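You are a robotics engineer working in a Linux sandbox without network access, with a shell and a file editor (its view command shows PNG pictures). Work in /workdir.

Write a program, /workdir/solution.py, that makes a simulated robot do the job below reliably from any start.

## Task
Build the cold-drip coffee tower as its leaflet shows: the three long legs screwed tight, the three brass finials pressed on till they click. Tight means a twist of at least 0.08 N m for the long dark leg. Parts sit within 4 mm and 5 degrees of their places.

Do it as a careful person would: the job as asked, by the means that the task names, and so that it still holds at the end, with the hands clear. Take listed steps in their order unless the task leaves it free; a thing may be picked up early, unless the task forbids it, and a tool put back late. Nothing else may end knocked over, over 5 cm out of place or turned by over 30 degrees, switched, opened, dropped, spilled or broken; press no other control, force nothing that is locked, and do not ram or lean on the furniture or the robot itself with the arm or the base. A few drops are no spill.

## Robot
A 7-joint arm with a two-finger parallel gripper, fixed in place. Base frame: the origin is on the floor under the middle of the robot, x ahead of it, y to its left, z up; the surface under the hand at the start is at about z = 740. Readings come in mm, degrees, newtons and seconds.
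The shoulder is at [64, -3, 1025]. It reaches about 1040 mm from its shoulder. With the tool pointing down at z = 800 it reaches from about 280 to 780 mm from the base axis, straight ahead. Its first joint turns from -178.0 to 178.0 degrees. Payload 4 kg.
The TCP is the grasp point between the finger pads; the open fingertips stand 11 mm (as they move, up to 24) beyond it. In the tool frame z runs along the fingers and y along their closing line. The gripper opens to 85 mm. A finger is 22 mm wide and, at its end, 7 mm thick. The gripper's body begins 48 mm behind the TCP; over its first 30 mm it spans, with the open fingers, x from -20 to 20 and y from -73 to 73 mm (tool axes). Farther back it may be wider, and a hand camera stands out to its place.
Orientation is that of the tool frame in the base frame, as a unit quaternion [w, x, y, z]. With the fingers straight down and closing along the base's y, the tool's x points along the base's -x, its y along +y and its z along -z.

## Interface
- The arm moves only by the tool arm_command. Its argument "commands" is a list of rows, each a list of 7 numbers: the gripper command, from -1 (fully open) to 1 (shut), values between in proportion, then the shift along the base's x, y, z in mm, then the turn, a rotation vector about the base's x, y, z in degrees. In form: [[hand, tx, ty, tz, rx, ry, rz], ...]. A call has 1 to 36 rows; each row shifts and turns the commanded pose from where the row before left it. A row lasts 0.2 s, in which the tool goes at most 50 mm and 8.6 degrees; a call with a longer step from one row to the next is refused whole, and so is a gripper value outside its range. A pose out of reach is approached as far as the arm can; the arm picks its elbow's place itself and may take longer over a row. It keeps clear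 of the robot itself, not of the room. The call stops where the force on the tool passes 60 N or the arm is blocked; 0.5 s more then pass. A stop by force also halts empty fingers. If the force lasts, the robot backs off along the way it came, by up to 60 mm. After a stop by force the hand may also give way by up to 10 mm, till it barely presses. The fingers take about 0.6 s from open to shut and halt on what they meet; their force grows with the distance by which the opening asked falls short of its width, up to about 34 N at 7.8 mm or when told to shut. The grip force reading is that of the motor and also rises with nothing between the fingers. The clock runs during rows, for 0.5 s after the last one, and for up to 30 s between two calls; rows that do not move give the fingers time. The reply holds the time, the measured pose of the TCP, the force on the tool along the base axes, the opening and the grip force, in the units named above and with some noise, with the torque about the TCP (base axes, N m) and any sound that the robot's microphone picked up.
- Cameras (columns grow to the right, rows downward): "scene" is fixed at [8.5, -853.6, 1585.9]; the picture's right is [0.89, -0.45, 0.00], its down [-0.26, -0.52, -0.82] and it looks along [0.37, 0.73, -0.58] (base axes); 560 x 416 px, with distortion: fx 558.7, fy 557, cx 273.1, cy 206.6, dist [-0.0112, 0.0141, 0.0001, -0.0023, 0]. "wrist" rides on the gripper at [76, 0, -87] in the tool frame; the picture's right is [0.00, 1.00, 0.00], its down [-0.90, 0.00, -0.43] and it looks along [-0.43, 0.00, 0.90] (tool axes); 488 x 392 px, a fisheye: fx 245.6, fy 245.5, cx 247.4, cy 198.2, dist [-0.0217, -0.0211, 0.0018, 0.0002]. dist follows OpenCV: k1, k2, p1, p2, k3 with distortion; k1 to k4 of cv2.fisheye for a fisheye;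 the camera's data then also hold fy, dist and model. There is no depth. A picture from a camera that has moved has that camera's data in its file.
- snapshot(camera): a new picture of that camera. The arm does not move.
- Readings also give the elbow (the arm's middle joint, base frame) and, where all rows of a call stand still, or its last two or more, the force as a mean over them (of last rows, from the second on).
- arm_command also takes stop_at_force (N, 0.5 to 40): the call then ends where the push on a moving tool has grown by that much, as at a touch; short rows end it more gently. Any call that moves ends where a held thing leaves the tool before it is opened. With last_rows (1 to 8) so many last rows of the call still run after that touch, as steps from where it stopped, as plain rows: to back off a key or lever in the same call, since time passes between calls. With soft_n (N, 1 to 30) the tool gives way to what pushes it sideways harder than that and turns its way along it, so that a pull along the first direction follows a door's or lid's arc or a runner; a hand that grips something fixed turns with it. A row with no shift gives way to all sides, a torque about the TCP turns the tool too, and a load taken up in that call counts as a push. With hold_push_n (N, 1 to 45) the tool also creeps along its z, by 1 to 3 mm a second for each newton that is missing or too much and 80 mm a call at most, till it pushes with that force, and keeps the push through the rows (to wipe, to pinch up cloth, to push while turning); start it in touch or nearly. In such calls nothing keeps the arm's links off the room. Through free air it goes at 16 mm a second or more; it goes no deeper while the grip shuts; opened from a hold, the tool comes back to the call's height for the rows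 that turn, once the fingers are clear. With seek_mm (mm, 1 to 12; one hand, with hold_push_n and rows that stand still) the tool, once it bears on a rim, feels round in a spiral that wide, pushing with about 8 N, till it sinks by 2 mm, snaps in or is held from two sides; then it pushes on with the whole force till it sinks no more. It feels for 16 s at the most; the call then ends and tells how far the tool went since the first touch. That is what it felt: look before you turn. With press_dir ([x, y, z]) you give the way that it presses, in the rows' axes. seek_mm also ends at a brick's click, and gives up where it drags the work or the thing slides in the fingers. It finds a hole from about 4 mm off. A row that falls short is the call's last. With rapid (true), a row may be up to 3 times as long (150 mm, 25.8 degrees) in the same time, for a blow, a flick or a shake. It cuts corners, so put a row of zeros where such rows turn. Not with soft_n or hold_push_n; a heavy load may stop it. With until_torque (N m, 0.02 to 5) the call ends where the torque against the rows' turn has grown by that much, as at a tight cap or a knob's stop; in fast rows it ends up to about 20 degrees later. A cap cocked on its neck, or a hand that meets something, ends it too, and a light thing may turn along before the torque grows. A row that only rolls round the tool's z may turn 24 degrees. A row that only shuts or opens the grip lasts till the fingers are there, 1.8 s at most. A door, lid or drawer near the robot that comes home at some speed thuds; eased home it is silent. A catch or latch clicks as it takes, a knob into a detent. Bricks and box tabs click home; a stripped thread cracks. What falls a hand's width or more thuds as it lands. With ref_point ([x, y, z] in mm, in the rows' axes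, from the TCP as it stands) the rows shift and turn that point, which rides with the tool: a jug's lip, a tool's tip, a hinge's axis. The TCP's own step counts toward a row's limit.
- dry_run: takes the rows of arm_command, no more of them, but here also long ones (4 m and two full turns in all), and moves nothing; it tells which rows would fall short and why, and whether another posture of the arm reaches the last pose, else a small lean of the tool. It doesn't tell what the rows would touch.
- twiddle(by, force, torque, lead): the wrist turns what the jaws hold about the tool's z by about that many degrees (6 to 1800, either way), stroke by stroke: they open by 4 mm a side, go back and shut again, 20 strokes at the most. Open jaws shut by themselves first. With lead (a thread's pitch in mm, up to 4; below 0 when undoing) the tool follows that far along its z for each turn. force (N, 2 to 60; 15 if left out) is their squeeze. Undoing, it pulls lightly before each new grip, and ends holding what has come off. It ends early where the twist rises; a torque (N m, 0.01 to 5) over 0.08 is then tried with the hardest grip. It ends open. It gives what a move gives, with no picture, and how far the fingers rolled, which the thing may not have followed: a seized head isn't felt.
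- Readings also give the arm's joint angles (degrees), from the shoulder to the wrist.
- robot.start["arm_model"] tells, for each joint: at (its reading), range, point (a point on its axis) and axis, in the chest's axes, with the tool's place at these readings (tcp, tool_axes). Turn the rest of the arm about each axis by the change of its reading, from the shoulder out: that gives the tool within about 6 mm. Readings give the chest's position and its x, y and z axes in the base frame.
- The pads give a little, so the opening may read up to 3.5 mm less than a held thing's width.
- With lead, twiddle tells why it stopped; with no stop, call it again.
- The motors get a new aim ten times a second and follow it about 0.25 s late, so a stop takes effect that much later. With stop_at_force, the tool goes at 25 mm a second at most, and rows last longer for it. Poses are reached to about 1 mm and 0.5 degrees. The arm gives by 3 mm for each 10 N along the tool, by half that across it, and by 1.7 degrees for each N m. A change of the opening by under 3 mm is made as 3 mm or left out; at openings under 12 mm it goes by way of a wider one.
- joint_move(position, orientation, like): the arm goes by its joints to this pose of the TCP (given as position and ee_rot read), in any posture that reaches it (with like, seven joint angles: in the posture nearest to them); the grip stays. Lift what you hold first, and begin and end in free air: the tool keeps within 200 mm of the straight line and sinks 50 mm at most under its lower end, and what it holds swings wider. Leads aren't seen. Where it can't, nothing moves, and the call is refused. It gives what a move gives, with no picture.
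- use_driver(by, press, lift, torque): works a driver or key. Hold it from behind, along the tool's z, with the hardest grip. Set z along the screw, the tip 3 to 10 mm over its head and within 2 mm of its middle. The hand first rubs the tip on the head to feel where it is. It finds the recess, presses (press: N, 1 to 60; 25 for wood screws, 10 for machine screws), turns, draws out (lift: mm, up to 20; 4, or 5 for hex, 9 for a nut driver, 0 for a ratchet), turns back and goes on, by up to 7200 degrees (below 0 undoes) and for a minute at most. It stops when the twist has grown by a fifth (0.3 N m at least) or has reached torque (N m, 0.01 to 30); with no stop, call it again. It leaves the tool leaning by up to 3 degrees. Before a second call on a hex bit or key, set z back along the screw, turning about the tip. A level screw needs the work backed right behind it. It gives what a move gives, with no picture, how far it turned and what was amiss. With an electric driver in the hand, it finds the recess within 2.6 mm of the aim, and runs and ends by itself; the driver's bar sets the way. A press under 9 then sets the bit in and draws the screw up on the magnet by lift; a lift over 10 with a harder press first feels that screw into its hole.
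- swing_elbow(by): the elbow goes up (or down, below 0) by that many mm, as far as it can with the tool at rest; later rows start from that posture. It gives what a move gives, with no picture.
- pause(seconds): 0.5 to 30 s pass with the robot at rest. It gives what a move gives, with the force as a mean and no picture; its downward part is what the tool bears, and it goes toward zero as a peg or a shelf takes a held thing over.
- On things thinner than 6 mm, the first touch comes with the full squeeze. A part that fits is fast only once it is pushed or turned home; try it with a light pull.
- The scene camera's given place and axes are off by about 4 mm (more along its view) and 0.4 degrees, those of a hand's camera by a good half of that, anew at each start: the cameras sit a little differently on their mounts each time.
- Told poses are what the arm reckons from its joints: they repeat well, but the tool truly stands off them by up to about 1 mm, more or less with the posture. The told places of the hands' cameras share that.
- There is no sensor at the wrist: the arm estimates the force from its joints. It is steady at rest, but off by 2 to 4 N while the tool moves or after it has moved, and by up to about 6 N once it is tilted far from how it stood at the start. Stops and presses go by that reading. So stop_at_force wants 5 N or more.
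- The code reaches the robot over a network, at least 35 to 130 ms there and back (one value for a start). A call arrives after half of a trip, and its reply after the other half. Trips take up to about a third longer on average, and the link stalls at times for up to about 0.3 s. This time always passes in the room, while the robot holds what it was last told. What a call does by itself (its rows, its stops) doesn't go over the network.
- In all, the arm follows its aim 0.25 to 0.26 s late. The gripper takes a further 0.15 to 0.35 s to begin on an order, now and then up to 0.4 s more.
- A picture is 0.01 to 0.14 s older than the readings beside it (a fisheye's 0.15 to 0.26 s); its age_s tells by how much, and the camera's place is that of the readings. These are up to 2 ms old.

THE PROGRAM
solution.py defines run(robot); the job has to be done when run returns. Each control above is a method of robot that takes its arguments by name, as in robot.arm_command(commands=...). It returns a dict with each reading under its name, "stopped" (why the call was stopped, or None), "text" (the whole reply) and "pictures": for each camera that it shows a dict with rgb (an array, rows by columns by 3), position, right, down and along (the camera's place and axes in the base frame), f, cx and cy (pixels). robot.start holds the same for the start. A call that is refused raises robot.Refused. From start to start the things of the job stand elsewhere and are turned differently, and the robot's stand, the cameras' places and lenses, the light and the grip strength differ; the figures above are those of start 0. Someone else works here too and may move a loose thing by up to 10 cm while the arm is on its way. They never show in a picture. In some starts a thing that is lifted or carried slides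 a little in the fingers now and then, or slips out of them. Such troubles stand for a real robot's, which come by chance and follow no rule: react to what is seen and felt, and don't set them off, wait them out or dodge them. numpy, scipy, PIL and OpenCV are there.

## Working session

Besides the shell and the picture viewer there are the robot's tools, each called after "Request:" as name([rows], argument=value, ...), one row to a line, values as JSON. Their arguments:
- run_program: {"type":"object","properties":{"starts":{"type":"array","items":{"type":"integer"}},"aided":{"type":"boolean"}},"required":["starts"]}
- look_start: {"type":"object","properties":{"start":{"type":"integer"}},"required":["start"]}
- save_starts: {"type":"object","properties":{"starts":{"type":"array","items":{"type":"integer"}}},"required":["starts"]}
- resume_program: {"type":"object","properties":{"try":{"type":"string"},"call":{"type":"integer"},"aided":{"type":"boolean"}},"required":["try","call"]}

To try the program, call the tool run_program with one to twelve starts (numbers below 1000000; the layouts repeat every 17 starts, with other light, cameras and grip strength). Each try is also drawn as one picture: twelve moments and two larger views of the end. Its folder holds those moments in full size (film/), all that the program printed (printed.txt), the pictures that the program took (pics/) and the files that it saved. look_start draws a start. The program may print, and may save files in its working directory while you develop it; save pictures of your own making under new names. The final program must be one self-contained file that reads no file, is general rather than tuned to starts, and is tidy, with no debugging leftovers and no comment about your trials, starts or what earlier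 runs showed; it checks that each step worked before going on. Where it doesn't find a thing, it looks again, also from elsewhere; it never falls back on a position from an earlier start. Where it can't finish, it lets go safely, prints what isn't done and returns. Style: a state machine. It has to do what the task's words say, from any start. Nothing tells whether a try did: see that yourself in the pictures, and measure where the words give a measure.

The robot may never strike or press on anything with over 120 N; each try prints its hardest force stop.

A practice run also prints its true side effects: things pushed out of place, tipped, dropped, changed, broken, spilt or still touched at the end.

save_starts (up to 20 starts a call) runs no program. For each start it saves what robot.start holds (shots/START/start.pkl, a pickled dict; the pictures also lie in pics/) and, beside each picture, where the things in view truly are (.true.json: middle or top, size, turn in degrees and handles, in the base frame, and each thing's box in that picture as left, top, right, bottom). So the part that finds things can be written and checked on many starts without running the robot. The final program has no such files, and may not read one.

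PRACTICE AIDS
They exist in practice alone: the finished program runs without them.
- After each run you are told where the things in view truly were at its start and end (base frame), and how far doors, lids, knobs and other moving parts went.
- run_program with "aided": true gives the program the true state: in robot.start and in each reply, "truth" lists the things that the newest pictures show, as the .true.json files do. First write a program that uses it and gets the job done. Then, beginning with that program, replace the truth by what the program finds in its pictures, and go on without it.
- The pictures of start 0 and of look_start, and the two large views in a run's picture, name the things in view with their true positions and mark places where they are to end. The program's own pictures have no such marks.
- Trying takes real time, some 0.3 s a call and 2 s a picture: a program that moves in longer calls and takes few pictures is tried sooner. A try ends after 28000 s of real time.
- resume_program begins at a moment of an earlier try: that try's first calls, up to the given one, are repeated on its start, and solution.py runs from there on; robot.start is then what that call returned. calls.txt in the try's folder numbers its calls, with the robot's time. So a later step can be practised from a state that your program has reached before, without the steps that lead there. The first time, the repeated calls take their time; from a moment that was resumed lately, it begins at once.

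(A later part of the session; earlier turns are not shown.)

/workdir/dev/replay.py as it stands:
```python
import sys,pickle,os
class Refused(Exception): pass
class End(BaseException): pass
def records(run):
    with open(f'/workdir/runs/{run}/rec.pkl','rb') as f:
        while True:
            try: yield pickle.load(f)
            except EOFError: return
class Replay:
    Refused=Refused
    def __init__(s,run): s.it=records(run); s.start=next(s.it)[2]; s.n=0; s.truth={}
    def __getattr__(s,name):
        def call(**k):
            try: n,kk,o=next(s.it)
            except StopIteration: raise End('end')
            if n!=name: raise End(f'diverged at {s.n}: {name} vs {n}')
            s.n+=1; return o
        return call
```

```bash
cd /workdir; sed -n 1,290p src/g_job.py
```

```text
# ---------------------------------------------------------------- the job

SWEEP = [(330, a) for a in (-65, -35, -5, 25, 55)] + [(560, a) for a in (55, 31, 7, -17, -41, -65)]
THREAD = 4.0
PECKS = [np.zeros(3), *(1.3 * heading(np.arange(0, 360, 60))), *(2.6 * heading(np.arange(30, 360, 60)))]
PATIENCE = 12


def aloft(distance, azimuth):
    """A pose high over the table."""
    return Pose(SHOULDER + heading(azimuth) * distance, pointing_down(azimuth, 10)).at_height(1130)


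class Job:
    """The state machine: each state is a method that returns the next one."""

    def __init__(self, robot):
        self.robot, self.arm, self.scene = robot, Arm(robot), Scene()
        self.table_colour, self.mount_error = np.array([140.0, 170.0, 155.0]), None
        self.views, self.checked, self.cleared = [], [], []
        self.part = self.plan = self.shelf = self.stroke = None
        self.hold = self.held_width = self.origin = None
        self.felt_home = False
        self.troubles = self.attempts = 0

    def run(self):
        state = self.survey
        while state:
            try:
                state = state()
            except (Trouble, self.robot.Refused) as trouble:
                print(f"trouble with part {len(self.scene.built) + 1}: {trouble}")
                self.troubles += 1
                state = self.recover if self.troubles <= PATIENCE and self.arm.knocks < 3 else self.give_up

    # ---- moving and looking

    def in_the_way(self):
        return self.scene.things(but=[self.part] if self.hold else [])

    def body(self):
        opening = max(self.arm.opening, 8)
        return laden(self.part, self.hold, opening) if self.hold else skin_of(hand_solids(opening))

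    def way_to(self, goal):
        return route(self.arm.pose, goal, self.body(), self.in_the_way(), CARRYING if self.hold else EMPTY_HANDED)

    def travel(self, goal):
        poses = self.way_to(goal)
        if poses is None:
            raise Trouble("there is no free way for the hand")
        self.arm.follow(poses)

    def open_wide(self):
        """Opens the hand, after rising to where the fingers have room for that."""
        heights = np.arange(0, 300, 10)
        points = self.arm.pose(skin_of(hand_solids(WIDE_OPEN))) + np.outer(heights, UP)[:, None]
        height = heights[np.argmax(crowding(points, self.scene.things()) < 100)]
        if height:
            self.arm.rise(height + 5)
        self.arm.grip(WIDE_OPEN)

    def picture(self):
        self.arm.rest()
        view = View(self.robot.snapshot(camera="wrist")["pictures"]["wrist"], self.table_colour)
        self.table_colour = view.table_colour
        if self.mount_error is not None:
            view.mount(self.mount_error)
        view.hide(self.arm.pose, hand_solids(self.arm.opening))
        return view

    def look_at(self, point, distance, turned=0.0, through=(), leaning=0.0):
        """A picture of a point from about that distance, with the hand turned about so far off its azimuth."""
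        sight = np.array([-np.sin(np.radians(20)), 0, np.cos(np.radians(20))])
        poses, costs = [], []
        for farther, roll, lean in product((0, 60, 130, 220), range(-150, 151, 15), (0, 12, 25, 40, 55, -15)):
            axes = pointing_down(bearing(point - SHOULDER) + roll, lean)
            poses.append(Pose(point - axes @ (sight * (distance + farther) + CAMERA), axes))
            costs.append(farther / 40 + abs(roll - turned) / 15 + abs(lean - leaning) / 12)
        body, things = self.body(), self.in_the_way()
        around = point + 14 * heading(np.arange(0, 360, 60))
        for hidden, k in product((0, 3, 6), np.argsort(costs)):
            pose = poses[k]
            if (slack(pose.p, pose.R) > 6 and blocked(around, pose(CAMERA), self.scene.things(through)).sum() <= hidden
                    and pose_costs([pose], body, things)[0] < 4 and self.way_to(pose)):
                self.travel(pose)
                return self.picture()
        raise Trouble("there is no place to look from")

    # ---- the part in the hand

    def goal(self):
        """The pose that the part is being taken to."""
        return (self.shelf or self.scene.seat()) @ self.plan.rest

    def entry(self):
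        return 0.0 if self.shelf else self.scene.step.entry

    def tool_at_goal(self, above):
        return (self.goal() @ self.hold.inverse()).moved(above * UP)

    def height_over_goal(self):
        return self.arm.pose(self.hold.p)[2] - self.goal().p[2]

    def start_of_seat(self):
        """How far over its seat the part comes to rest by itself."""
        return THREAD if self.scene.step.kind is LEG else 0.0

    def holds(self):
        return bool(self.hold) and abs(self.arm.opening - self.held_width) < 1.8

    def confirm_hold(self):
        if not self.holds():
            raise Trouble(f"the {self.part.kind.name} has slipped out of the fingers")
        self.part.pose = self.arm.pose @ self.hold

    def fit_hold(self, view, spread, searches):
        """Fits the held part's outline; `spread` is across the pads, toward them and up."""
        pivot = standing(*self.part.pose(self.plan.grip.middle), bearing(self.arm.pose.R[:, 1]) - 90)
        return self.scene.fit([view], [self.part], spread, searches, pivot)

    def inspect_hold(self):
        """Takes a picture of the part in the fingers, and follows it where it has plainly swung or slid sideways."""
        view, part = self.picture(), self.part
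        self.confirm_hold()
        straight, swung = (self.fit_hold(view, spread, (18, 12, 7, 4, 2, 2)) for spread in ((0, 0, 8, 0, 0, 0), (1, 0, 8, 0, 4, 1)))
        if swung.reaches(0.65) and swung.met > 1.3 * straight.met:
            middle = part.pose(self.plan.grip.middle)
            part.pose = (swung.change @ part.pose).moved((middle - swung.change(middle)) * UP)
            self.hold = self.arm.pose.inverse() @ part.pose
        return view.without([part, Thing(part.kind, part.pose.moved(-SLIDE * UP))])

    def lower(self, aside):
        """Takes the part that far to the side of its seat and lowers it till it touches; tells at what height."""
        near = self.entry() + 3
        self.arm.settle(self.tool_at_goal(max(self.height_over_goal(), near)).moved(aside), self.hold.p)
        if not self.arm.feel((near - self.height_over_goal()) * UP):
            self.arm.settle(self.tool_at_goal(near).moved(aside), self.hold.p)
            self.arm.feel(-(near + 6 - self.start_of_seat()) * UP)
        self.confirm_hold()
        return self.height_over_goal()

    def lift_off(self):
        """Lifts the part over the rim of its seat, even if it has slid far down in the fingers."""
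        self.arm.rise(self.entry() + 4 - np.clip(self.height_over_goal() - 30, 0, self.entry()), 4.0)

    def goes_home(self, aside):
        if self.lower(aside) > self.start_of_seat() + 2:
            self.arm.press(10)
            self.confirm_hold()
        if abs(self.height_over_goal() - self.start_of_seat()) <= (ASKEW if self.plan.grip.tilt else 2.5):
            return True
        self.arm.ease_off()
        self.lift_off()
        return False

    def find_shelf(self):
        """A free spot to which the part in the hand can be taken, or else the place that it came from."""
        for spot in self.scene.free_spots(self.part):
            shelves = [spot @ standing(0, 0, 0, spin) for spin in ALL_ROUND]
            tools = [shelf @ self.plan.rest @ self.hold.inverse() for shelf in shelves]
            costs = pose_costs(tools, skin_of(hand_solids(self.arm.opening + 10)), self.in_the_way(), HEADROOM)
            if costs.min() < 100 and self.way_to(tools[costs.argmin()].moved(HEADROOM * UP)):
                return shelves[costs.argmin()]
        return self.origin @ self.plan.rest.inverse()

    def clear_part(self):
        """Raises the fingers till they are over the part."""
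        self.arm.rise(max(self.part.skin[:, 2].max() + 12 - self.arm.pose(self.body())[:, 2].min(), 10))

    # ---- states

    def survey(self):
        """Sweeps the camera over the table and finds the tower and the parts."""
        if self.scene.base:
            self.travel(aloft(330, bearing(self.arm.pose.p - SHOULDER)))
        self.arm.grip(WIDE_OPEN)
        self.arm.unfold(aloft(*SWEEP[0]).moved(20 * UP))
        self.views = []
        for place in SWEEP:
            self.arm.follow([aloft(*place)], 45)
            self.views.append(self.picture())
        if self.mount_error is None:
            likeness, pose = Chart(self.views, (520, 0), 680, 4.0).find(BASE)[0]
            if likeness < 0.4:
                raise Trouble("the base is not to be seen")
            self.scene.base = Thing(BASE, pose)
        elif not self.scene.follow_tower(self.views) and not self.scene.find_tower(self.views):
            raise Trouble("the tower is not to be seen")
        self.scene.find_others(self.views)
        if self.mount_error is None:
            return self.calibrate
        self.scene.take_stock(self.views)
        self.scene.note_bare_table()
        return self.choose

    def calibrate(self):
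        """Looks at the base from several sides, to learn how the camera sits on the hand."""
        scene = self.scene
        self.arm.raise_elbow()
        scene.find_missing(self.views)
        views = [self.look_at(scene.base.pose((5, 0, 30)), distance, turned, [scene.base])
                 for distance, turned in ((300, -105), (210, -75), (190, -15), (290, 15), (210, 60), (250, 105))]
        result = match(views, [scene.base], scene.things(but=[scene.base]), scene.base.pose, (10, 10, 0, 0, 0, 5),
                       (14, 9, 5, 3, 2, 2), (3, 3, 3, 0.5, 0.5, 0.5))
        if not result.reaches(0.6):
            raise Trouble("the base is not where it was")
        scene.base.pose, self.mount_error = result.change @ scene.base.pose, result.mount
        self.views += views
        for view in self.views:
            view.mount(self.mount_error)
        scene.loose = []
        scene.find_others(self.views)
        scene.find_missing(self.views)
        scene.note_rest()
        scene.note_bare_table()
        scene.note_start(self.views)
        return self.choose

    def choose(self):
        """Picks out the next part, or first one that the growing tower would box in."""
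        scene = self.scene
        if len(scene.built) == len(STEPS):
            return self.finish
        kind = scene.step.kind
        for thing in scene.loose:
            if thing.kind is not kind and thing not in self.checked:
                self.checked.append(thing)
                if not thing.upright or boxed_in(scene, thing):
                    self.part = thing
                    return self.prepare
        candidates = [thing for thing in scene.loose if thing.kind is kind]
        if candidates:
            if self.part not in candidates:
                self.part = min(candidates, key=lambda thing: np.linalg.norm(thing.pose.p - scene.seat().p))
            return self.prepare
        if self.felt_home and self.troubles > 2:
            self.part = Thing(kind, scene.seat())
            scene.loose.append(self.part)
            return self.accept
        self.part, scene.ghosts = None, []
        scene.upset.setdefault(kind, scene.seat().p)
        raise Trouble(f"no {kind.name} is to be seen")

    def examine(self):
        """Has a close look at the part; tells whether it is there."""
        scene, part = self.scene, self.part
        if part.kind in scene.upset and not scene.in_seat(part):
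            views = [self.look_at(part.middle, 170 + part.kind.height / 2, turned, [part], -15) for turned in (-105, 0, 105)]
            return scene.identify(views, part) > (0.27 if part.kind in (BEAKER, TANK, CYLINDER, FILTER) else 0.36)
        return any(scene.refine([self.look_at(part.middle, distance + part.kind.height / 2, turned, [part])], part)
                   for distance, turned in ((230, 0), (290, 75)))

    def prepare(self):
        """Plans how to take the part to its seat, or else to a better place on the table."""
        scene, part = self.scene, self.part
        self.attempts += 1
        if self.attempts > PATIENCE + 4:
            return self.give_up
        self.open_wide()
        self.arm.raise_elbow()
        if not self.examine():
            scene.rule_out(part)
            raise Trouble(f"the {part.kind.name} is not where it was")
        self.shelf = self.plan = None
        if part.kind is scene.step.kind and (part.upright or part.kind is VALVE):
            self.plan = plan_to_seat(scene, part)
        if self.plan is None:
            self.shelf, self.plan = plan_to_table(scene, part)
        return self.grasp if self.plan else self.make_room

    def make_room(self):
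        """Pushes a part that the hand cannot grip into the open, or else first moves aside what stands nearest to it."""
        scene, part = self.scene, self.part
        self.stroke = plan_push(scene, part)
        if self.stroke:
            return self.push
        distances = {thing: thing.beside(part.skin).min() for thing in scene.loose if thing not in (part, *self.cleared)}
        for thing in sorted(distances, key=distances.get):
            self.shelf, self.plan = plan_to_table(scene, thing) if distances[thing] < 110 else (None, None)
            if self.plan:
                self.part = thing
                self.cleared.append(thing)
                return self.grasp
        raise Trouble(f"the hand cannot get at the {part.kind.name}")

    def push(self):
        """Pushes the part along with the shut fingers."""
```

```bash
cd /workdir; sed -n 291,530p src/g_job.py
```

```text
        start, shift = self.stroke
        rise = (self.part.skin[:, 2].max() + 12 - start(skin_of(hand_solids(0)))[:, 2].min()) * UP
        self.arm.grip(0)
        self.travel(start.moved(rise))
        self.arm.settle(start.moved(rise))
        if self.arm.feel(-rise, 9.0, 4.0) or self.arm.feel(shift, 9.0, 4.0):
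            self.scene.barred.append(start)
        self.part.pose = self.part.pose.moved((self.arm.pose.p - start.p) * (1, 1, 0))
        self.scene.lose(self.part)
        self.arm.follow([self.arm.pose.moved(-4 * unit(shift))])
        self.arm.rise(rise[2] + 20)
        return self.search

    def grasp(self):
        """Hovers over the part, looks closely, goes down and grips it."""
        part, grip = self.part, self.plan.grip
        rise = hover(part, grip)
        self.arm.grip(grip.width + grip.play)
        self.travel((part.pose @ self.plan.tool).moved(rise))
        result = self.scene.fit([self.picture()], [part], (4, 4, 0, 0, 0, 2), (8, 5, 3, 2))
        if result.reaches():
            part.pose = result.change @ part.pose
        elif (result.shown >= 20 and not result.reaches(0.5 if part.upright else 0.3) and self.troubles < 4
              and not self.scene.in_seat(part)):
            self.scene.rule_out(part)
            raise Trouble(f"the {part.kind.name} is not where it was")
        target = part.pose @ self.plan.tool
        self.arm.settle(target.moved(rise))
        if self.arm.feel(target.p - self.arm.pose.p, 9.0, 4.0):
            self.scene.barred.append(target)
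            raise Trouble(f"the fingers met something on their way to the {part.kind.name}")
        self.arm.settle(target, (0, 0, fingertips(grip.width)))
        self.arm.grip(grip.width - 5)
        self.arm.rest(1)
        if abs(self.arm.opening - grip.width + 0.3) > 2.5:
            raise Trouble(f"the fingers did not close on the {part.kind.name}")
        hold = self.arm.pose.inverse() @ part.pose
        self.hold, self.held_width = hold.moved((0, -hold(grip.middle)[1], 0)), self.arm.opening
        if part.kind in (LEG, FINIAL) and self.scene.in_seat(part):
            return self.release
        self.felt_home, self.origin = False, part.pose
        self.confirm_hold()
        result = self.fit_hold(self.picture(), (1.5, 0.3, 0, 0, 0, 2), (6, 4, 2, 2))
        if result.reaches(0.65):
            self.hold = self.arm.pose.inverse() @ result.change @ part.pose
        return self.draw_out if part.kind in self.scene.upset else self.carry

    def draw_out(self):
        """Takes up a part that may be caught on something by feel, and out from under the tower's plates."""
        if any(self.arm.feel(shift, 9.0, 4.0) for shift in (8 * UP, self.plan.way_out, 12 * UP)):
            self.part.pose, self.hold = self.arm.pose @ self.hold, None
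            raise Trouble(f"the {self.part.kind.name} is caught on something")
        return self.carry

    def carry(self):
        """Lifts the part, takes it over its seat and measures both."""
        self.arm.rise(20, 4.0)
        if self.part.kind is PLATE and not self.shelf:
            aside = -165 * unit(self.scene.base.pose.R @ np.multiply(self.plan.grip.middle, (1, 1, 0)))
            lookouts = [self.tool_at_goal(self.entry() + above).moved(aside) for above in range(70, 20, -10)]
            for lookout in [pose for pose in lookouts if slack(pose.p, pose.R) > 4 and self.way_to(pose)][:1]:
                self.travel(lookout)
                self.find_seat(self.inspect_hold())
        self.travel(self.tool_at_goal(self.entry() + HEADROOM))
        view = self.inspect_hold()
        if self.shelf:
            return self.put_down
        if self.part.kind is not PLATE:
            self.find_seat(view)
        return self.seat

    def find_seat(self, view):
        if not self.scene.follow_tower([view]):
            raise Trouble("the tower is not where it was")

    def put_down(self):
        self.arm.settle(self.tool_at_goal(HEADROOM), self.hold.p)
        self.arm.feel(-(HEADROOM + 8) * UP)
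        self.confirm_hold()
        return self.release

    def seat(self):
        """Lowers the part into its seat by feel."""
        self.arm.heard = ""
        return self.release if self.goes_home(PECKS[0]) else self.probe

    def probe(self):
        """Sets the part on the rim of its seat, to feel how far it has slid down in the fingers."""
        slide = self.lower(6.5 * self.arm.pose.R[:, 1] * (1, 1, 0)) - self.entry()
        self.arm.ease_off()
        if not -4 < slide < 32:
            raise Trouble("the seat is not to be felt where it should be")
        self.hold = self.hold.moved(-slide * UP @ self.arm.pose.R)
        self.arm.rise(3, 4.0)
        self.inspect_hold()
        return self.peck

    def peck(self):
        """Tries the seat again, and then a little to each side."""
        if any(self.goes_home(aside) for aside in PECKS):
            return self.release
        raise Trouble(f"the {self.part.kind.name} does not go into its seat")

    def release(self):
        part = self.part
        self.arm.ease_off()
        part.pose, self.hold = self.arm.pose @ self.hold, None
        self.arm.grip(self.plan.grip.width + 10)
        if self.shelf:
            self.clear_part()
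            part.pose = self.goal()
            return self.search if self.troubles > 1 else self.choose
        self.felt_home = part.kind not in (LEG, FINIAL)
        return {LEG: self.screw, FINIAL: self.snap_on}.get(part.kind, self.check)

    def screw(self):
        """Turns the leg down its stud till the twist rises, then nips it up till it slips in the hardest grip."""
        seat, grip = self.scene.seat(), GRIPS[LEG][0]
        start = Pose(seat.p) @ grip.tool(bearing(seat.p - SHOULDER) + 60, 0)
        turned = 0.0
        for _ in range(6):
            above = start.moved(max(THREAD - turned / 360, 0) * UP)
            self.arm.follow([above])
            self.arm.settle(above)
            rolled, tight = self.arm.twiddle(520, 0.14)
            turned += rolled
            if self.arm.opening < 10:
                raise Trouble("the leg is not between the fingers")
            if tight and (turned > 1300 or rolled < 20):
                break
        else:
            raise Trouble("the leg does not come tight")
        self.arm.grip(0)
        self.arm.send([(0, 0, 0, 0, 0, -4)] * 6 + [np.zeros(6)] * 2)
        self.arm.grip(grip.width + 10)
        self.part.pose, self.felt_home = seat, True
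        return self.check

    def snap_on(self):
        """Presses the finial with the shut fingertips, harder and harder, till it clicks."""
        self.clear_part()
        self.arm.grip(0)
        top = self.scene.seat()((0, 0, FINIAL.height + 7))
        leans = [(yaw, lean) for lean in (0, 6, -6, 12, -12) for yaw in range(0, 360, 15)]
        poses = [Pose(top, pointing_down(*way)) @ Pose((0, 0, -fingertips(0))) for way in leans]
        costs = pose_costs(poses, self.body(), self.scene.things(but=[self.part]), 10)
        above = poses[np.argmin(costs + [abs(lean) / 3 + abs(wrap(yaw - self.arm.pose.yaw)) / 90 for yaw, lean in leans])]
        self.travel(above.moved(10 * UP))
        self.arm.settle(above, (0, 0, fingertips(0)))
        self.arm.feel(-12 * UP)
        for _ in range(32):
            if "snap" in self.arm.heard or self.arm.force[2] > 53:
                break
            self.arm.send([(0, 0, -2, 0, 0, 0), np.zeros(6)])
        self.arm.send([(0, 0, 10, 0, 0, 0)] * 4)
        if "snap" not in self.arm.heard:
            raise Trouble("the finial has not clicked")
        self.felt_home = True
        return self.check

    def check(self):
        """Looks from several sides whether the part sits where it belongs."""
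        scene, part = self.scene, self.part
        self.clear_part()
        self.open_wide()
        for sides in ((-45, 45), (-100, 0, 100)):
            views = [self.look_at(part.pose((0, 0, part.kind.height)), 180, turned, [part]) for turned in sides]
            scene.follow_tower(views, (12, 7, 4, 2))
            part.pose = seat = scene.seat()
            if scene.refine(views, part, (2, 2, 0.5, 2, 2, 2), (5, 3, 2, 2), share=0.38):
                break
        else:
            raise Trouble(f"the {part.kind.name} is not to be seen in its place")
        off = np.linalg.norm((part.middle - seat((0, 0, part.kind.height / 2))) * (1, 1, 0.8))
        if off > 3.5 or part.pose.tilt > 4:
            raise Trouble(f"the {part.kind.name} sits {off:.0f} mm and {part.pose.tilt:.0f} degrees off its place")
        part.pose = standing(*part.middle[:2], seat.p[2], seat.yaw)
        return self.accept

    def accept(self):
        self.scene.loose.remove(self.part)
        self.scene.built.append(self.part)
        self.scene.barred, self.cleared, self.part, self.felt_home = [], [], None, False
        self.troubles = self.attempts = 0
        return self.choose

    def recover(self):
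        """Gets clear, then tries again with what is still in the hand, or looks for what is not."""
        scene, part = self.scene, self.part
        self.arm.rest()
        if self.holds():
            if self.troubles > 1 and part.kind is not VALVE and not self.shelf:
                self.shelf = self.find_shelf()
            self.arm.rise(self.entry() + 10)
            return self.carry
        if self.hold:
            part.pose, self.hold = self.arm.pose @ self.hold, None
            if not self.shelf and np.linalg.norm((part.pose.p - scene.seat().p)[:2]) < 10:
                part.pose = scene.seat().moved(self.start_of_seat() * UP)
            else:
                part.pose = standing(*part.middle[:2], TABLE)
                scene.lose(part)
        if part:
            scene.upset.setdefault(part.kind, part.middle)
        if self.arm.opening > self.arm.asked + 1:
            self.arm.grip(self.arm.opening + 8)
        self.arm.rise(50)
        return self.search if part else self.survey

    def search(self):
        """Looks round the place where the part was last seen, and over the whole table if it is not there."""
        self.open_wide()
        self.views = [self.look_at(self.part.middle, 330, turned, [self.part]) for turned in (-75, 0, 75)]
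        self.scene.take_stock(self.views)
        return self.survey if self.troubles > 1 or self.scene.lacks(self.part.kind) else self.choose

    def give_up(self):
        """Puts down what is in the hand, gets clear and tells what is missing."""
        with suppress(Trouble, self.robot.Refused):
            if self.holds():
                self.shelf = self.find_shelf()
                self.travel(self.tool_at_goal(HEADROOM))
        with suppress(Trouble, self.robot.Refused):
            if self.holds():
                self.arm.feel(-(self.arm.pose.p[2] - TABLE) * UP, pace=4.0)
            self.arm.grip(self.arm.opening + 12)
            self.arm.rise(100)
        print("not done:", ", ".join(step.kind.name for step in STEPS[len(self.scene.built):]))
        return None

    def finish(self):
        self.travel(aloft(330, bearing(self.arm.pose.p - SHOULDER)))
        print("the tower is built")
        return None


def run(robot):
    Job(robot).run()
```

```bash
cd /workdir; cat dev/lab.py; cat dev/t41.py; cat dev/hook.py; cat dev/drop2_tail.py; cat dev/build.sh
```

```text
"""offline helpers: pictures of a run with their context"""
import re,sys,time,glob,os
import numpy as np, cv2
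from sol import *
from replay import records
from common import save
np.set_printoptions(precision=2,suppress=True,linewidth=200)
NAMES={'walnut plate':PLATE,'long dark leg':LEG,'short black post':POST,'brass finial':FINIAL,'red banded beaker':BEAKER,'blue banded tank':TANK,'green flanged cylinder':CYLINDER,'stalked filter disc':FILTER,'valve pin':VALVE,'red funnel lid':RED_LID,'blue tank lid':BLUE_LID}
def find_run(run):
    return os.path.basename(glob.glob(f'/workdir/runs/{run}*')[0]) if not os.path.exists(f'/workdir/runs/{run}') else run
def load(run,want=None):
    run=find_run(run); log=open(f'/workdir/runs/{run}/log.txt').read()
    m=re.findall(r'\d+/\d+ \[([^\]]*)\] ->',log); mount=np.array(m[-1].split(),float) if m else np.zeros(6)
    states=[(int(a),int(b),c,d.strip()) for a,b,c,d in re.findall(r'^#(\d+) t=\d+ \[(\d+)\] (\w+) ([a-z ]*)',log,re.M)]
    out={}; tc=np.array([140,170,155.]); last=None
    for n,(name,k,o) in enumerate(records(run)):
        if name!='snapshot':
            if 'position' in o: last=o
            continue
        if k.get('camera')!='wrist': continue
        st=[s for s in states if s[0]<n][-1]
        if want and not want(n,*st[1:]): continue
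        v=View(o['pictures']['wrist'],tc); tc=v.table_colour; v.mount(mount)
        w,x,y,z=last['ee_rot']; v.tool=Pose(last['position'],Rotation.from_quat([x,y,z,w]).as_matrix()); v.opening=last['opening']
        v.hide(v.tool,hand_solids(v.opening)); v.n=n; v.step,v.state,v.part=st[1:]; v.truth=o.get('truth'); v.run=run; v.mnt=mount
        out[n]=v
    return out
def true_things(v,kind=None):
    T=v.truth['things'] if isinstance(v.truth,dict) else v.truth
    return [Thing(NAMES[t['name']],standing(*t['centre'][:2],t['foot_top_z'][0],t['yaw'])) for t in T if t['name'] in NAMES and (kind is None or NAMES[t['name']] is kind)]
def overlay(v,things,half=60,sc=4,centre=None,dots=True):
    rgb=(v.picture['rgb']*(0.75+0.25*v.open[...,None])).astype(np.uint8)
    im=cv2.resize(rgb,None,fx=sc,fy=sc,interpolation=cv2.INTER_CUBIC); al=[]
    for t in things:
        for o in t.outlines:
            P=t.pose(o.edge(t.pose.inverse()(v.camera.p))[0])
            for u in (v.project(P)+.5)*sc-.5:
                if dots: cv2.circle(im,(int(round(u[0])),int(round(u[1]))),1,(255,0,255),-1)
                al.append(u)
    m=(np.min(al,0)+np.max(al,0))/2 if centre is None else np.array(centre)*sc
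    im=cv2.getRectSubPix(im,(int(2*half*sc),int(2*half*sc)),(float(int(m[0])),float(int(m[1]))))
    cv2.putText(im,f'{getattr(v,"run","")[9:]}#{getattr(v,"n","")}',(3,14),0,0.5,(255,255,0),1); return im
def sheet(ims,cols,name='/workdir/tmp/a.png'):
    ims=list(ims)
    while len(ims)%cols: ims.append(ims[0]*0)
    save(name,np.vstack([np.hstack(ims[i:i+cols]) for i in range(0,len(ims),cols)]))
def fitdims(groups,params,searches=(6,4,3,2,2),zs=0.01,verbose=True,others=None):
    """groups: [(views, thing)], params: [(object, attr)] or lists of them"""
    params=[p if isinstance(p,list) else [p] for p in params]
    def bump(p,d):
        for o,a in p:
            if callable(o): o(d)
            else: setattr(o,a,getattr(o,a)+d)
    for p in params: bump(p,.0137)
    N=len(params); M=N+4*len(groups)+1; sw=0.0
    for search in searches:
        A=[];b=[];shown=0;tag=[]
        for g,(views,t) in enumerate(groups):
            for v in views:
                for oi,o in enumerate(t.kind.outlines):
                    eye=t.pose.inverse()(v.camera.p); P,al,out=o.edge(eye)
                    if not len(P): continue
                    W=t.pose(P); u=v.project(W); nr=unit(v.project(t.pose(P+.1*al))-u)[:,::-1]*(1,-1); nr*=np.sign(((v.project(t.pose(P+.1*out))-u)*nr).sum(1))[:,None]
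                    vis=sample(v.open,u[None])[0]>.99
                    if others: vis&=~blocked(t.pose(P+out),v.camera.p,others(v,t))
                    off,f=find_edges(v,u,nr,o.colour,search); J=np.zeros((len(P),M)); ok=True
                    for i,p in enumerate(params):
                        bump(p,.002); Q=o.edge(eye)[0]; bump(p,-.002)
                        if len(Q)!=len(P): ok=False; break
                        J[:,i]=((v.project(t.pose(Q))-u)*nr).sum(1)/.002
                    if not ok: continue
                    for i in range(3): J[:,N+4*g+i]=((v.project(W+.01*np.eye(3)[i])-u)*nr).sum(1)/.01
                    J[:,N+4*g+3]=((v.project(t.pose(P@turn(UP*.01).T))-u)*nr).sum(1)/.01*bool(t.kind.turns)
                    J[:,-1]=not isinstance(o,Band); k=vis&f&(np.abs(J).max(1)<50)
                    A.append(J[k]); b.append((off-J[:,-1]*sw)[k]); shown+=vis.sum(); tag+=[oi]*k.sum()
        A=np.vstack(A);b=np.concatenate(b);x=np.zeros(M); pri=np.r_[np.full(N,3.),np.tile([5,5,zs,3],len(groups)),.3]**-2.
        for sc in np.linspace(search/2,.6,6):
            Wt=A.T/(1+((b-A@x)/sc)**2); H=Wt@A+np.diag(pri); x=np.linalg.solve(H,Wt@b-np.r_[np.zeros(M-1),sw/.09])
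        for p,d in zip(params,x): bump(p,d)
        for g,(_,t) in enumerate(groups): t.pose=Pose(t.pose.p+x[N+4*g:N+4*g+3],turn(UP*x[N+4*g+3])@t.pose.R)
        sw+=x[-1]
    r=b-A@x; sd=np.sqrt(np.diag(np.linalg.inv(H))); tag=np.array(tag)
    if verbose:
        print(groups[0][1].kind.name,f'met {(np.abs(r)<1).sum()}/{shown} swell {sw:.2f}',' '.join(f'{type(p[0][0]).__name__}.{p[0][1]}={p[0][0](0) if callable(p[0][0]) else getattr(*p[0]):.2f}±{s:.2f}' for p,s in zip(params,sd)),'per outline',[f'{(np.abs(r[tag==i])<1).sum()}/{(tag==i).sum()}' for i in np.unique(tag)])
def sets(pattern='*'):
    import pickle
    for f in sorted(glob.glob(f'/workdir/tmp/set_{pattern}.pkl')):
        L=pickle.load(open(f,'rb'))
        for v in L: v.open=v.open.astype(np.float32)
        yield os.path.basename(f)[4:-4],L
KN={k.name:k for k in list(globals().values()) if isinstance(k,Kind)}
def raw(v): return v.truth['things'] if isinstance(v.truth,dict) else v.truth
def true_middle(v,kind,near):
    L=[t for t in raw(v) if NAMES.get(t['name']) is kind]
    if not L: return None
    t=min(L,key=lambda t:np.linalg.norm(np.array(t['centre'])-near))
    return t if np.linalg.norm(np.array(t['centre'])-near)<90 else None
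def as_thing(t):
    kind=NAMES[t['name']]; p=standing(*t['centre'][:2],(t['foot_top_z'][0]+t['foot_top_z'][1]-kind.height)/2,t['yaw'])
    if kind is PLATE: p=p@standing(0,0,0,90)@standing(-11.6,0,0)
    return Thing(kind,p)
from lab import *
def first_scene(run):
    V=list(load(run,lambda n,step,state,part: n<80 and state in('survey','calibrate')).values())
    sc=Scene(); l,p=Chart(V[:11],(520,0),680,4.0).find(BASE)[0]; sc.base=Thing(BASE,p); sc.refine(V[11:14],sc.base)
    sc.find_others(V); sc.find_missing(V); sc.note_rest(); sc.note_bare_table(); sc.note_start(V); return sc
def build(sc,n):
    for st in STEPS[:n]:
        seat=sc.seat(); part=min([t for t in sc.loose if t.kind is st.kind],key=lambda t:np.linalg.norm(t.pose.p-seat.p)); part.pose=seat; sc.loose.remove(part); sc.built.append(part)
_id=Scene.identify
def ident(s,views,part):
    m=part.middle; r=_id(s,views,part); print('   id',m,f'{r:.2f}',part.middle,round(part.pose.tilt),round(bearing(part.pose.R[:,2]))); return r
Scene.identify=ident
def trial(run,n,kind,search,exam,also=()):
    sc=first_scene(run); build(sc,n)
    for k in (*also,kind): sc.lose([t for t in sc.loose if t.kind is k][0])
    V=load(run,lambda n,*a: search[0]<n<=search[1] or exam[0]<n<=exam[1])
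    S=[v for n,v in V.items() if search[0]<n<=search[1]]; E=[v for n,v in V.items() if exam[0]<n<=exam[1]]
    sc.upset[kind]=S[0].camera.p; print(run,kind.name,len(S),len(E)); sc.find_fallen(S,kind)
    L=[t for t in sc.loose if t.kind is kind]
    if L and E: print('  examine'); sc.identify(E,L[0]); print('  hover',sc.fit(E[:1],L,(4,4,0,0,0,2)))
if __name__=='__main__':
    trial('028_start4',0,BEAKER,(225,235),(235,245),[TANK])
    trial('028_start4',0,TANK,(245,255),(255,265),[BEAKER])
    trial('027_start15',15,TANK,(1491,1501),(0,0))
    trial('027_start15',15,TANK,(1501,1537),(0,0))


# ======== development only
import pickle, time, traceback, builtins
_log=open('log.txt','w')
def dbg(*a):
    builtins.print(*a,file=_log,flush=True)
def print(*a):
    dbg('>>',*a)
np.set_printoptions(precision=1,suppress=True,linewidth=200)
class Rec:
    def __init__(s,r): s.r=r; s.start=r.start; s.Refused=r.Refused; s.n=0; s.f=open('rec.pkl','wb'); s.truth={}; s.keep(r.start,'start',{})
    def keep(s,o,name,k):
        pickle.dump((name,k,{a:b for a,b in o.items()}),s.f); s.f.flush()
        if o.get('truth'): s.truth=o['truth']
    def __getattr__(s,name):
        def call(**k):
            o=getattr(s.r,name)(**k); s.n+=1; s.keep(o,name,k)
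            if name!='snapshot' and (o.get('stopped') or o.get('heard') or 'hold_push_n' in k or name=='twiddle'):
                ex=[l for l in o['text'].split('\n') if l.split(':')[0] not in ('t','position','ee_rot','wrist_force','ft_torque','opening','finger_force','joint angles','elbow','chest position','chest axes') and not l.startswith('joints allow')]
                dbg(f'    #{s.n}',name,{a:b for a,b in k.items() if a not in('commands','press_dir')},o['position'],'F',o['wrist_force'],'o',o['opening'],str(ex).replace('the force on the tool changed by as much as was asked','touch').split('; the commanded pose')[0][:200], np.round(o['joint angles']) if name=='twiddle' else '')
            return o
        return call
TN={'long leg':'long dark leg','short post':'short black post','filter disc':'stalked filter disc','blue lid':'blue tank lid'}
def true_of(job,t):
    c=t.pose((0,0,t.kind.height/2)) if t.kind is not PLATE else t.pose((11.7,0,4))
    T=job.robot.truth; T=T['things'] if isinstance(T,dict) and 'things' in T else T
    L=[x for x in T if x['name']==TN.get(t.kind.name,t.kind.name)]
    if not L: return ''
    x=min(L,key=lambda x:np.linalg.norm(x['centre']-c)); return f"true-est {x['centre']-c} z {x['foot_top_z']} tilt {x['tilt']}"
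def _state(name):
    f=getattr(Job,name)
    def g(self):
        dbg(f'#{self.robot.n} t={self.arm.reading["t"]:.0f} [{len(self.scene.built)}] {name}',self.part.kind.name if self.part else '',self.arm.pose.p, 'j',np.round(self.arm.reading['joint angles']).astype(int) if name in('carry','seat') else '')
        r=f(self)
        if name=='check' and self.part: dbg('   ',true_of(self,self.part))
        if name in('calibrate','survey','search'): dbg('    loose',len(self.scene.loose),'missing',[k.name for k in set(s.kind for s in STEPS) if sum(t.kind is k for t in self.scene.things())<sum(s.kind is k for s in STEPS)],[t.kind.name for t in self.scene.others])
        return r
    setattr(Job,name,g)
for _n in [n for n in 'survey calibrate prepare grasp carry seat screw snap_on check recover give_up finish search release probe peck put_down accept make_room push draw_out'.split() if hasattr(Job,n)]: _state(_n)
_match=match; _quiet=[0]
def match(views,things,others,pivot,spread,*a,**k):
    r=_match(views,things,others,pivot,spread,*a,**k); d=pivot.inverse()@r.change@pivot
    if not _quiet[0]: dbg('    match',things[-1].kind.name[:12],len(things),'v',len(views),d.p,turn_vector(d.R),f'{r.met}/{r.shown}',*( [np.array2string(r.mount,precision=2)] if r.mount.any() else []),'->',(r.change@things[-1].pose).p)
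    return r
def _hush(f):
    def g(self,*a,**k):
        q=_quiet[0]; _quiet[0]=1
        try: return f(self,*a,**k)
        finally: _quiet[0]=q
    return g
Scene.take_stock=_hush(Scene.take_stock); Scene.find_missing=_hush(Scene.find_missing); Scene.find_others=_hush(Scene.find_others)
_plan=make_plan
def make_plan(scene,part,seat,*a,**k):
    t=time.time(); r=_plan(scene,part,seat,*a,**k)
    if r: T=part.pose@r.tool; E=seat@r.rest@r.tool; dbg(f'    plan grip {r.grip.middle} yaw {T.yaw:.0f} lean {np.degrees(np.arcsin(T.R[2,0])):.0f} -> {seat.p} tilt {r.rest.tilt:.0f} yaw {E.yaw:.0f} lean {np.degrees(np.arcsin(E.R[2,0])):.0f} {time.time()-t:.1f}s')
    else: dbg('    plan none')
    return r
_ident=Scene.identify
def identify(self,views,part):
    q=_quiet[0]; _quiet[0]=1; t=time.time(); m=part.middle
    try: r=_ident(self,views,part)
    finally: _quiet[0]=q
    dbg(f'    identify {part.kind.name} from {m} score {r:.2f} middle {part.middle} tilt {part.pose.tilt:.0f} heading {bearing(part.pose.R[:,2]):.0f} {time.time()-t:.1f}s',true_of(JOB[0],part) if JOB else '')
    return r
Scene.identify=identify
JOB=[]
def run(robot):
    job=Job(robot if type(robot).__name__=='Replay' else Rec(robot)); t=time.time(); JOB.append(job)
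    try: job.run()
    except Exception: dbg(traceback.format_exc()); raise
    import resource; dbg('real',time.time()-t,'calls',job.robot.n,'MB',resource.getrusage(resource.RUSAGE_SELF).ru_maxrss//1000)
_send=Arm.send
def send(self,steps,**o):
    r=_send(self,steps,**o)
    if len(steps)==2 and steps[0][2]==-2: dbg('      push',self.pose.p[2].round(1),self.force,self.heard)
    return r
Arm.send=send


# ---- full build with some parts let fall on their way
import random
_carry=Job.carry
def carry(s):
    if not hasattr(s,'todo'):
        s.rng=random.Random(int(np.asarray(s.robot.start['pictures']['wrist']['rgb']).sum().item()))
        s.todo={s.rng.choice([0,1,2]),s.rng.choice([3,4,5,6,7]),s.rng.choice([7,8,9,10,11]),s.rng.choice([12,13,14]),s.rng.choice([15,16,17])}
        dbg('TODO',sorted(s.todo))
    k=len(s.scene.built)
    if k not in s.todo or s.shelf: return _carry(s)
    s.todo.remove(k); s.arm.rise(20,4.0)
    poses=s.way_to(s.tool_at_goal(s.entry()+HEADROOM))
    steps=s.arm.steps_to(poses[:max(3,int(len(poses)*s.rng.uniform(.08,.8)))],30.)
    rows=[[float(np.clip(1-2*s.arm.asked/85,-1,1)),*map(float,x)] for x in steps][:72]
    a=float(np.clip(1-2*(s.arm.asked+(25 if s.part.kind is not PLATE else 18))/85,-1,1))
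    for r in rows[-2:]: r[0]=a
    rows+=[[a,0,0,0,0,0,0]]*4
    while rows:
        n=len(rows)-36 if len(rows)>36 else 36
        s.arm.note(s.robot.arm_command(commands=rows[:min(n,36)])); rows=rows[min(n,36):]
    s.arm.asked=s.arm.opening
    dbg('DROP',k,s.part.kind.name,'from',(s.arm.pose@s.hold).p,s.arm.heard); s.arm.heard=''
    raise Trouble('dropped')
Job.carry=carry
#!/bin/bash
cd /workdir; cat src/[a-z]_*.py > dev/sol.py
if [ "$1" == final ]; then cp dev/sol.py solution.py; else cat dev/sol.py dev/${1:-hook}.py > solution.py 2>/dev/null; fi
```

```bash
cd /workdir; f=runs/029_start6/log.txt; grep -n ">>\|trouble\|DROP" $f | cut -c1-200 | tail -n 70
```

```text
16:DROP 0 long leg from [615.1  41.6 793.1] 
17:>> trouble with part 1: dropped
177:DROP 3 red banded beaker from [520.9 230.8 895.6] thud
178:>> trouble with part 4: dropped
350:>> trouble with part 9: the arm was stopped on its way: stopped in row 8: the held thing left the tool; the commanded pose is now the measured one
376:>> trouble with part 9: the short post is not where it was
442:>> trouble with part 11: no short post is to be seen
451:>> trouble with part 11: no short post is to be seen
460:>> trouble with part 11: no short post is to be seen
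469:>> trouble with part 11: no short post is to be seen
478:>> trouble with part 11: no short post is to be seen
487:>> trouble with part 11: no short post is to be seen
496:>> trouble with part 11: no short post is to be seen
505:>> trouble with part 11: no short post is to be seen
514:>> trouble with part 11: no short post is to be seen
523:>> trouble with part 11: no short post is to be seen
532:>> trouble with part 11: no short post is to be seen
541:>> trouble with part 11: no short post is to be seen
550:>> trouble with part 11: no short post is to be seen
552:>> not done: short post, walnut plate, brass finial, brass finial, brass finial, blue banded tank, blue lid, valve pin
```

```bash
cd /workdir; f=runs/029_start6/log.txt; sed -n '340,460p' $f | cut -c1-200
```

```text
    match short post 1 v 1 [-0.8 -0.2  0. ] [0. 0. 0.] 52/54 -> [580.8 -37.3 754. ]
    match short post 1 v 1 [-0.8 -0.2  0. ] [0. 0. 0.] 52/54 -> [580.8 -37.3 754. ]
    plan grip (0, 0, 68) yaw -75 lean 0 -> [582.1  96.  886. ] tilt 0 yaw 15 lean 0 0.2s
#778 t=1771 [8] grasp short post [602.1 -37.9 984.2] j 
    match short post 1 v 1 [-0.3  0.2  0. ] [0. 0. 0.] 52/54 -> [580.5 -37.1 754. ]
    match short post 1 v 1 [-0.3  0.2  0. ] [0. 0. 0.] 52/54 -> [580.5 -37.1 754. ]
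    match short post 1 v 1 [0.3 0.1 0. ] [0. 0. 0.] 22/36 -> [580.1 -36.9 754. ]
    match short post 1 v 1 [0.  0.1 0. ] [0. 0. 0.] 21/36 -> [580.2 -37.2 754. ]
#795 t=1794 [8] carry short post [580.4 -37.4 827.3] j [ 25  50  52  90 -43  62 -37]
    #797 arm_command {} [584.1, -8.6, 991.8] F [1.2, -1.7, -0.7] o 13.2 ['heard: thud', 'stopped in row 8: the held thing left the tool 
>> trouble with part 9: the arm was stopped on its way: stopped in row 8: the held thing left the tool; the commanded pose is now the measured one
#797 t=1799 [8] recover short post [584.1  -8.6 991.8] j 
#799 t=1801 [8] search short post [ 584.2   -8.8 1042.2] j 
    identify short post from [644.1  28.6 749. ] score 0.85 middle [641.3  29.8 752.7] tilt 98 heading 80 11.8s true-est [0.7 0.2 2.3] z [733.0, 776.0] tilt 100
    identify short post from [625.4 -17.  769. ] score 0.83 middle [641.3  30.  754.1] tilt 99 heading 80 11.7s true-est [0.7 0.  0.9] z [733.0, 776.0] tilt 100
    identify short post from [606.8  30.7 749. ] score 0.24 middle [600.1  33.4 772. ] tilt 90 heading -90 12.3s true-est [ 41.9  -3.4 -17. ] z [733.0, 776.0] tilt 100
    loose 10 missing [] ['rack', 'stand', 'leaflet', 'shelf rest']
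#809 t=1818 [8] prepare short post [ 582.5  -18.7 1018. ] j 
    identify short post from [641.3  29.8 752.7] score 0.68 middle [637.9  10.5 758.1] tilt 80 heading -100 17.4s true-est [ 4.1 19.5 -3.1] z [733.0, 776.0] tilt 100
    plan grip (0, 0, 55) yaw 71 lean 37 -> [602.3 256.6 744. ] tilt 0 yaw 170 lean -43 5.6s
#820 t=1874 [8] grasp short post [641.4  28.9 874.2] j 
    match short post 1 v 1 [0.2 0.2 0. ] [0.  0.  0.1] 32/52 -> [646.8  61.2 749.4]
    match short post 1 v 1 [0.2 0.2 0. ] [0.  0.  0.1] 32/52 -> [646.8  61.2 749.4]
    match short post 1 v 1 [-0.2 -0.   0. ] [ 0.   0.  -0.3] 20/39 -> [647.1  61.4 749.4]
    match short post 1 v 1 [-0.2 -0.   0. ] [ 0.   0.  -0.3] 21/39 -> [647.1  61.4 749.4]
#831 t=1904 [8] draw_out short post [641.    0.1 781.1] j 
#834 t=1908 [8] carry short post [640.9   0.1 800.6] j [-16  62   6  63 -42  78 113]
    match short post 1 v 1 [-0.  -0.  -1.4] [0. 0. 0.] 21/40 -> [601.7 256.2 773.2]
    match short post 1 v 1 [-0.  -0.  -1.4] [0. 0. 0.] 21/40 -> [601.7 256.2 773.2]
    match short post 1 v 1 [ 0.3  0.  -1.5] [-0.  -3.9  0. ] 26/40 -> [605.7 255.4 773.2]
    match short post 1 v 1 [ 0.3  0.  -1.5] [-0.  -3.9  0. ] 26/40 -> [605.7 255.4 773.2]
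#838 t=1916 [8] put_down short post [580.6 260.9 840.2] j 
    #845 arm_command {'stop_at_force': 7.0} [580.8, 261.8, 824.6] F [-1.2, 0.1, -0.2] o 18.0 ["stopped in row 22: touch 
#845 t=1927 [8] release short post [580.8 261.8 824.6] j 
#848 t=1931 [8] prepare short post [581.1 261.1 900.7] j 
    identify short post from [602.3 256.6 792. ] score 0.09 middle [584.8 275.  799.1] tilt 31 heading 128 1.0s true-est [ 17.2 -19.   -7.1] z [740.0, 844.0] tilt 180
>> trouble with part 9: the short post is not where it was
#860 t=1964 [8] recover short post [581.6 280.9 909.9] j 
#862 t=1968 [8] search short post [581.5 280.6 960.3] j 
    identify short post from [610.8 172.2 895.2] score 0.13 middle [622.4 161.5 917.3] tilt 130 heading -125 4.0s true-est [ -20.4   94.5 -125.3] z [740.0, 844.0] tilt 180
    identify short post from [507.8 169.2 792. ] score 0.22 middle [510.7 172.3 814.1] tilt 5 heading 79 7.6s true-est [ 91.3  83.7 -22.1] z [740.0, 844.0] tilt 180
    identify short post from [418.5  94.8 895.2] score 0.21 middle [430.2 107.5 895.2] tilt 90 heading -52 2.4s true-est [ 171.8  148.5 -103.2] z [740.0, 844.0] tilt 180
    loose 10 missing [] ['rack', 'stand', 'leaflet', 'shelf rest']
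#873 t=1991 [8] survey short post [ 576.6  311.2 1022.2] j 
    match filter disc 8 v 11 [0.4 0.5 0. ] [ 0.   0.  -0.3] 1754/2212 -> [525.6  96.6 870. ]
    match filter disc 8 v 11 [0.4 0.5 0. ] [ 0.   0.  -0.3] 1753/2213 -> [525.5  96.6 870. ]
    identify short post from [530.7   7.9 769. ] score 0.22 middle [535.5  10.  886. ] tilt 90 heading 0 6.2s true-est [  42.5 -102.   -80. ] z [754.0, 858.0] tilt 0
    identify short post from [508.4 104.3 749. ] score 0.15 middle [491.5  79.3 772. ] tilt 90 heading -89 5.9s true-est [  86.5 -171.3   34. ] z [754.0, 858.0] tilt 0
    identify short post from [573.   25.3 749. ] score 0.17 middle [564.7  37.9 772. ] tilt 90 heading -89 9.9s true-est [  13.3 -129.9   34. ] z [754.0, 858.0] tilt 0
    loose 9 missing ['short post'] ['shelf rest', 'rack', 'stand', 'leaflet']
#909 t=2051 [8] prepare short post [ 296.8 -507.1 1129.4] j 
    identify short post from [578.2 -92.5 806. ] score 0.97 middle [577.1 -92.1 806. ] tilt 0 heading 0 5.4s true-est [0.9 0.1 0. ] z [754.0, 858.0] tilt 0
    plan grip (0, 0, 68) yaw -60 lean 0 -> [582.4  96.2 886. ] tilt 0 yaw 15 lean 0 0.1s
#921 t=2108 [8] grasp short post [575.6 -60.9 923.3] j 
    match short post 1 v 1 [-0.3  0.   0. ] [0. 0. 0.] 54/54 -> [576.8 -92.  754. ]
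    match short post 1 v 1 [-0.3  0.   0. ] [0. 0. 0.] 54/54 -> [576.8 -92.  754. ]
    match short post 1 v 1 [0.5 0.2 0. ] [0. 0. 0.] 18/35 -> [576.2 -91.8 754. ]
    match short post 1 v 1 [0.4 0.1 0. ] [0. 0. 0.] 18/35 -> [576.2 -91.8 754. ]
#943 t=2145 [8] draw_out short post [576.7 -92.4 827.4] j 
#946 t=2148 [8] carry short post [576.8 -91.8 847.7] j [-18  41 -13  86  10  54 -58]
    match short post 1 v 1 [-0.  -0.   0.4] [0. 0. 0.] 27/35 -> [582.8  96.5 939.5]
    match short post 1 v 1 [-0. -0.  0.] [0. 0. 0.] 27/36 -> [582.8  96.5 939.1]
    match short post 1 v 1 [-0.   0.  -0.1] [-0.  -0.4 -0. ] 23/35 -> [582.3  96.4 939. ]
    match short post 1 v 1 [-0.1 -0.  -0.1] [ 0.  -0.5  0. ] 22/35 -> [582.3  96.3 939. ]
    match filter disc 8 v 1 [-0.3 -0.7  0. ] [0.  0.  0.3] 133/139 -> [525.2  95.9 870. ]
    match filter disc 8 v 1 [-0.3 -0.7  0. ] [0.  0.  0.3] 133/139 -> [525.2  95.9 870. ]
#950 t=2157 [8] seat short post [ 583.    96.5 1012.5] j [ -7  36 -32  68  18  81  -9]
    #957 arm_command {'stop_at_force': 7.0} [582.3, 95.8, 959.3] F [-1.1, 0.2, -0.9] o 18.0 ["stopped in row 28: touch 
#957 t=2176 [8] release short post [582.3  95.8 959.3] j 
#959 t=2178 [8] check short post [582.4  95.9 959.3] j 
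    match filter disc 8 v 2 [ 0.1 -0.1  0. ] [ 0.  0. -0.] 438/524 -> [525.4  95.7 870. ]
    match filter disc 8 v 2 [ 0.1 -0.1  0. ] [ 0.  0. -0.] 436/524 -> [525.4  95.7 870. ]
    match short post 1 v 2 [-0.3  0.1  0.1] [ 0.1 -0.   0. ] 98/101 -> [582.   95.8 886.1]
    match short post 1 v 2 [-0.4  0.1  0.1] [ 0.1 -0.1  0. ] 98/101 -> [582.   95.8 886.1]
    true-est [1.1 0.3 0. ] z [886.0, 990.0] tilt 0
#967 t=2193 [8] accept short post [ 573.5   84.1 1072.2] j 
#967 t=2193 [9] prepare short post [ 573.5   84.1 1072.2] j 
    identify short post from [ 574.8 -147.2  806. ] score 1.01 middle [ 572.9 -147.1  806. ] tilt 0 heading 0 4.9s true-est [1.1 0.1 0. ] z [754.0, 858.0] tilt 0
    plan grip (0, 0, 68) yaw -15 lean 0 -> [489.5  35.  886. ] tilt 0 yaw 0 lean 0 0.2s
#979 t=2221 [9] grasp short post [ 575.6 -115.4  923.6] j 
    match short post 1 v 1 [-0.1  0.2  0. ] [0. 0. 0.] 53/54 -> [ 572.8 -146.9  754. ]
    match short post 1 v 1 [-0.1  0.2  0. ] [0. 0. 0.] 53/54 -> [ 572.8 -146.9  754. ]
    match short post 1 v 1 [-0.1  0.5  0. ] [ 0.  0. -0.] 30/36 -> [ 572.9 -147.   754. ]
    match short post 1 v 1 [-0.1  0.5  0. ] [ 0.  0. -0.] 30/36 -> [ 572.9 -147.   754. ]
#996 t=2250 [9] draw_out short post [ 572.7 -146.4  827.1] j 
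#999 t=2253 [9] carry short post [ 572.6 -146.7  847.2] j [-16  41   0  84   0  54   1]
    match short post 1 v 1 [0.  0.  0.3] [0. 0. 0.] 22/36 -> [489.2  34.4 939.9]
    match short post 1 v 1 [0.  0.  0.3] [0. 0. 0.] 22/36 -> [489.2  34.4 939.9]
    match short post 1 v 1 [ 0.1 -0.   0.2] [-0. -0. -0.] 22/36 -> [489.1  34.4 939.8]
    match short post 1 v 1 [ 0.1 -0.   0.2] [-0.  -0.1 -0. ] 22/36 -> [489.1  34.4 939.8]
    match short post 9 v 1 [-0.4  0.5  0. ] [ 0.   0.  -0.1] 230/275 -> [581.5  96.2 886. ]
    match short post 9 v 1 [-0.4  0.5  0. ] [ 0.   0.  -0.1] 228/275 -> [581.5  96.2 886. ]
#1003 t=2261 [9] seat short post [ 488.9   34.9 1012.7] j [ 1 19 -6 90  2 71 -6]
    #1008 arm_command {'stop_at_force': 7.0} [488.2, 36.1, 959.2] F [0.3, -0.6, -1.2] o 17.6 ["stopped in row 25: touch 
#1008 t=2278 [9] release short post [488.2  36.1 959.2] j 
#1010 t=2280 [9] check short post [488.3  36.1 959.2] j 
    match short post 9 v 2 [0.2 0.  0. ] [0. 0. 0.] 466/557 -> [581.7  96.2 886. ]
    match short post 9 v 2 [0.2 0.  0. ] [0. 0. 0.] 467/557 -> [581.7  96.2 886. ]
    match short post 1 v 2 [-0.6  0.2 -0. ] [ 0.1 -0.1  0. ] 97/101 -> [488.7  35.9 886. ]
    match short post 1 v 2 [-0.6  0.2 -0. ] [ 0.1 -0.1  0. ] 97/101 -> [488.6  36.  886. ]
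    true-est [0.4 0.2 0. ] z [886.0, 990.0] tilt 0
#1018 t=2294 [9] accept short post [ 479.4   24.9 1072.5] j 
>> trouble with part 11: no short post is to be seen
#1018 t=2294 [10] recover  [ 479.4   24.9 1072.5] j 
#1020 t=2298 [10] survey  [ 479.1   24.8 1122.5] j 
    match short post 10 v 11 [0.3 0.2 0. ] [ 0.   0.  -0.1] 2153/2542 -> [488.9  36.1 886. ]
    match short post 10 v 11 [0.3 0.2 0. ] [ 0.   0.  -0.1] 2143/2541 -> [488.9  36.1 886. ]
    identify short post from [522.5   8.8 749. ] score 0.25 middle [502.1  18.5 815.8] tilt 29 heading 173 7.2s true-est [-13.1  17.5 122.2] z [886.0, 990.0] tilt 0
    identify short post from [595.3  34.1 749. ] score 0.16 middle [603.3  75.1 816. ] tilt 24 heading 92 10.1s true-est [-20.3  20.9 122. ] z [886.0, 990.0] tilt 0
    identify short post from [577.3   7.1 769. ] score 0.11 middle [601.7  20.7 772. ] tilt 90 heading -91 11.9s true-est [-18.7  75.3 166. ] z [886.0, 990.0] tilt 0
    loose 7 missing ['short post'] ['shelf rest', 'rack', 'stand', 'leaflet']
>> trouble with part 11: no short post is to be seen
#1056 t=2338 [10] recover  [ 297.1 -507.8 1130.1] j 
#1058 t=2371 [10] survey  [ 297.4 -507.3 1179.6] j 
    match short post 10 v 11 [-0.  0.  0.] [0. 0. 0.] 2155/2561 -> [488.9  36.1 886. ]
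    match short post 10 v 11 [-0.  0.  0.] [0. 0. 0.] 2154/2560 -> [488.9  36.1 886. ]
    identify short post from [523.9 144.9 769. ] score 0.19 middle [514.6 125.  795.8] tilt 157 heading -76 7.5s true-est [ 87.4 131.   -3.8] z [740.0, 844.0] tilt 180
    identify short post from [527.7   4.9 769. ] score 0.23 middle [493.8  17.8 817.1] tilt 19 heading 167 7.2s true-est [ -4.8  18.2 120.9] z [886.0, 990.0] tilt 0
    identify short post from [585.   10.2 769. ] score 0.15 middle [602.6  32.9 772. ] tilt 90 heading -91 9.6s true-est [-19.6  63.1 166. ] z [886.0, 990.0] tilt 0
    loose 7 missing ['short post'] ['shelf rest', 'rack', 'stand', 'leaflet']
>> trouble with part 11: no short post is to be seen
```

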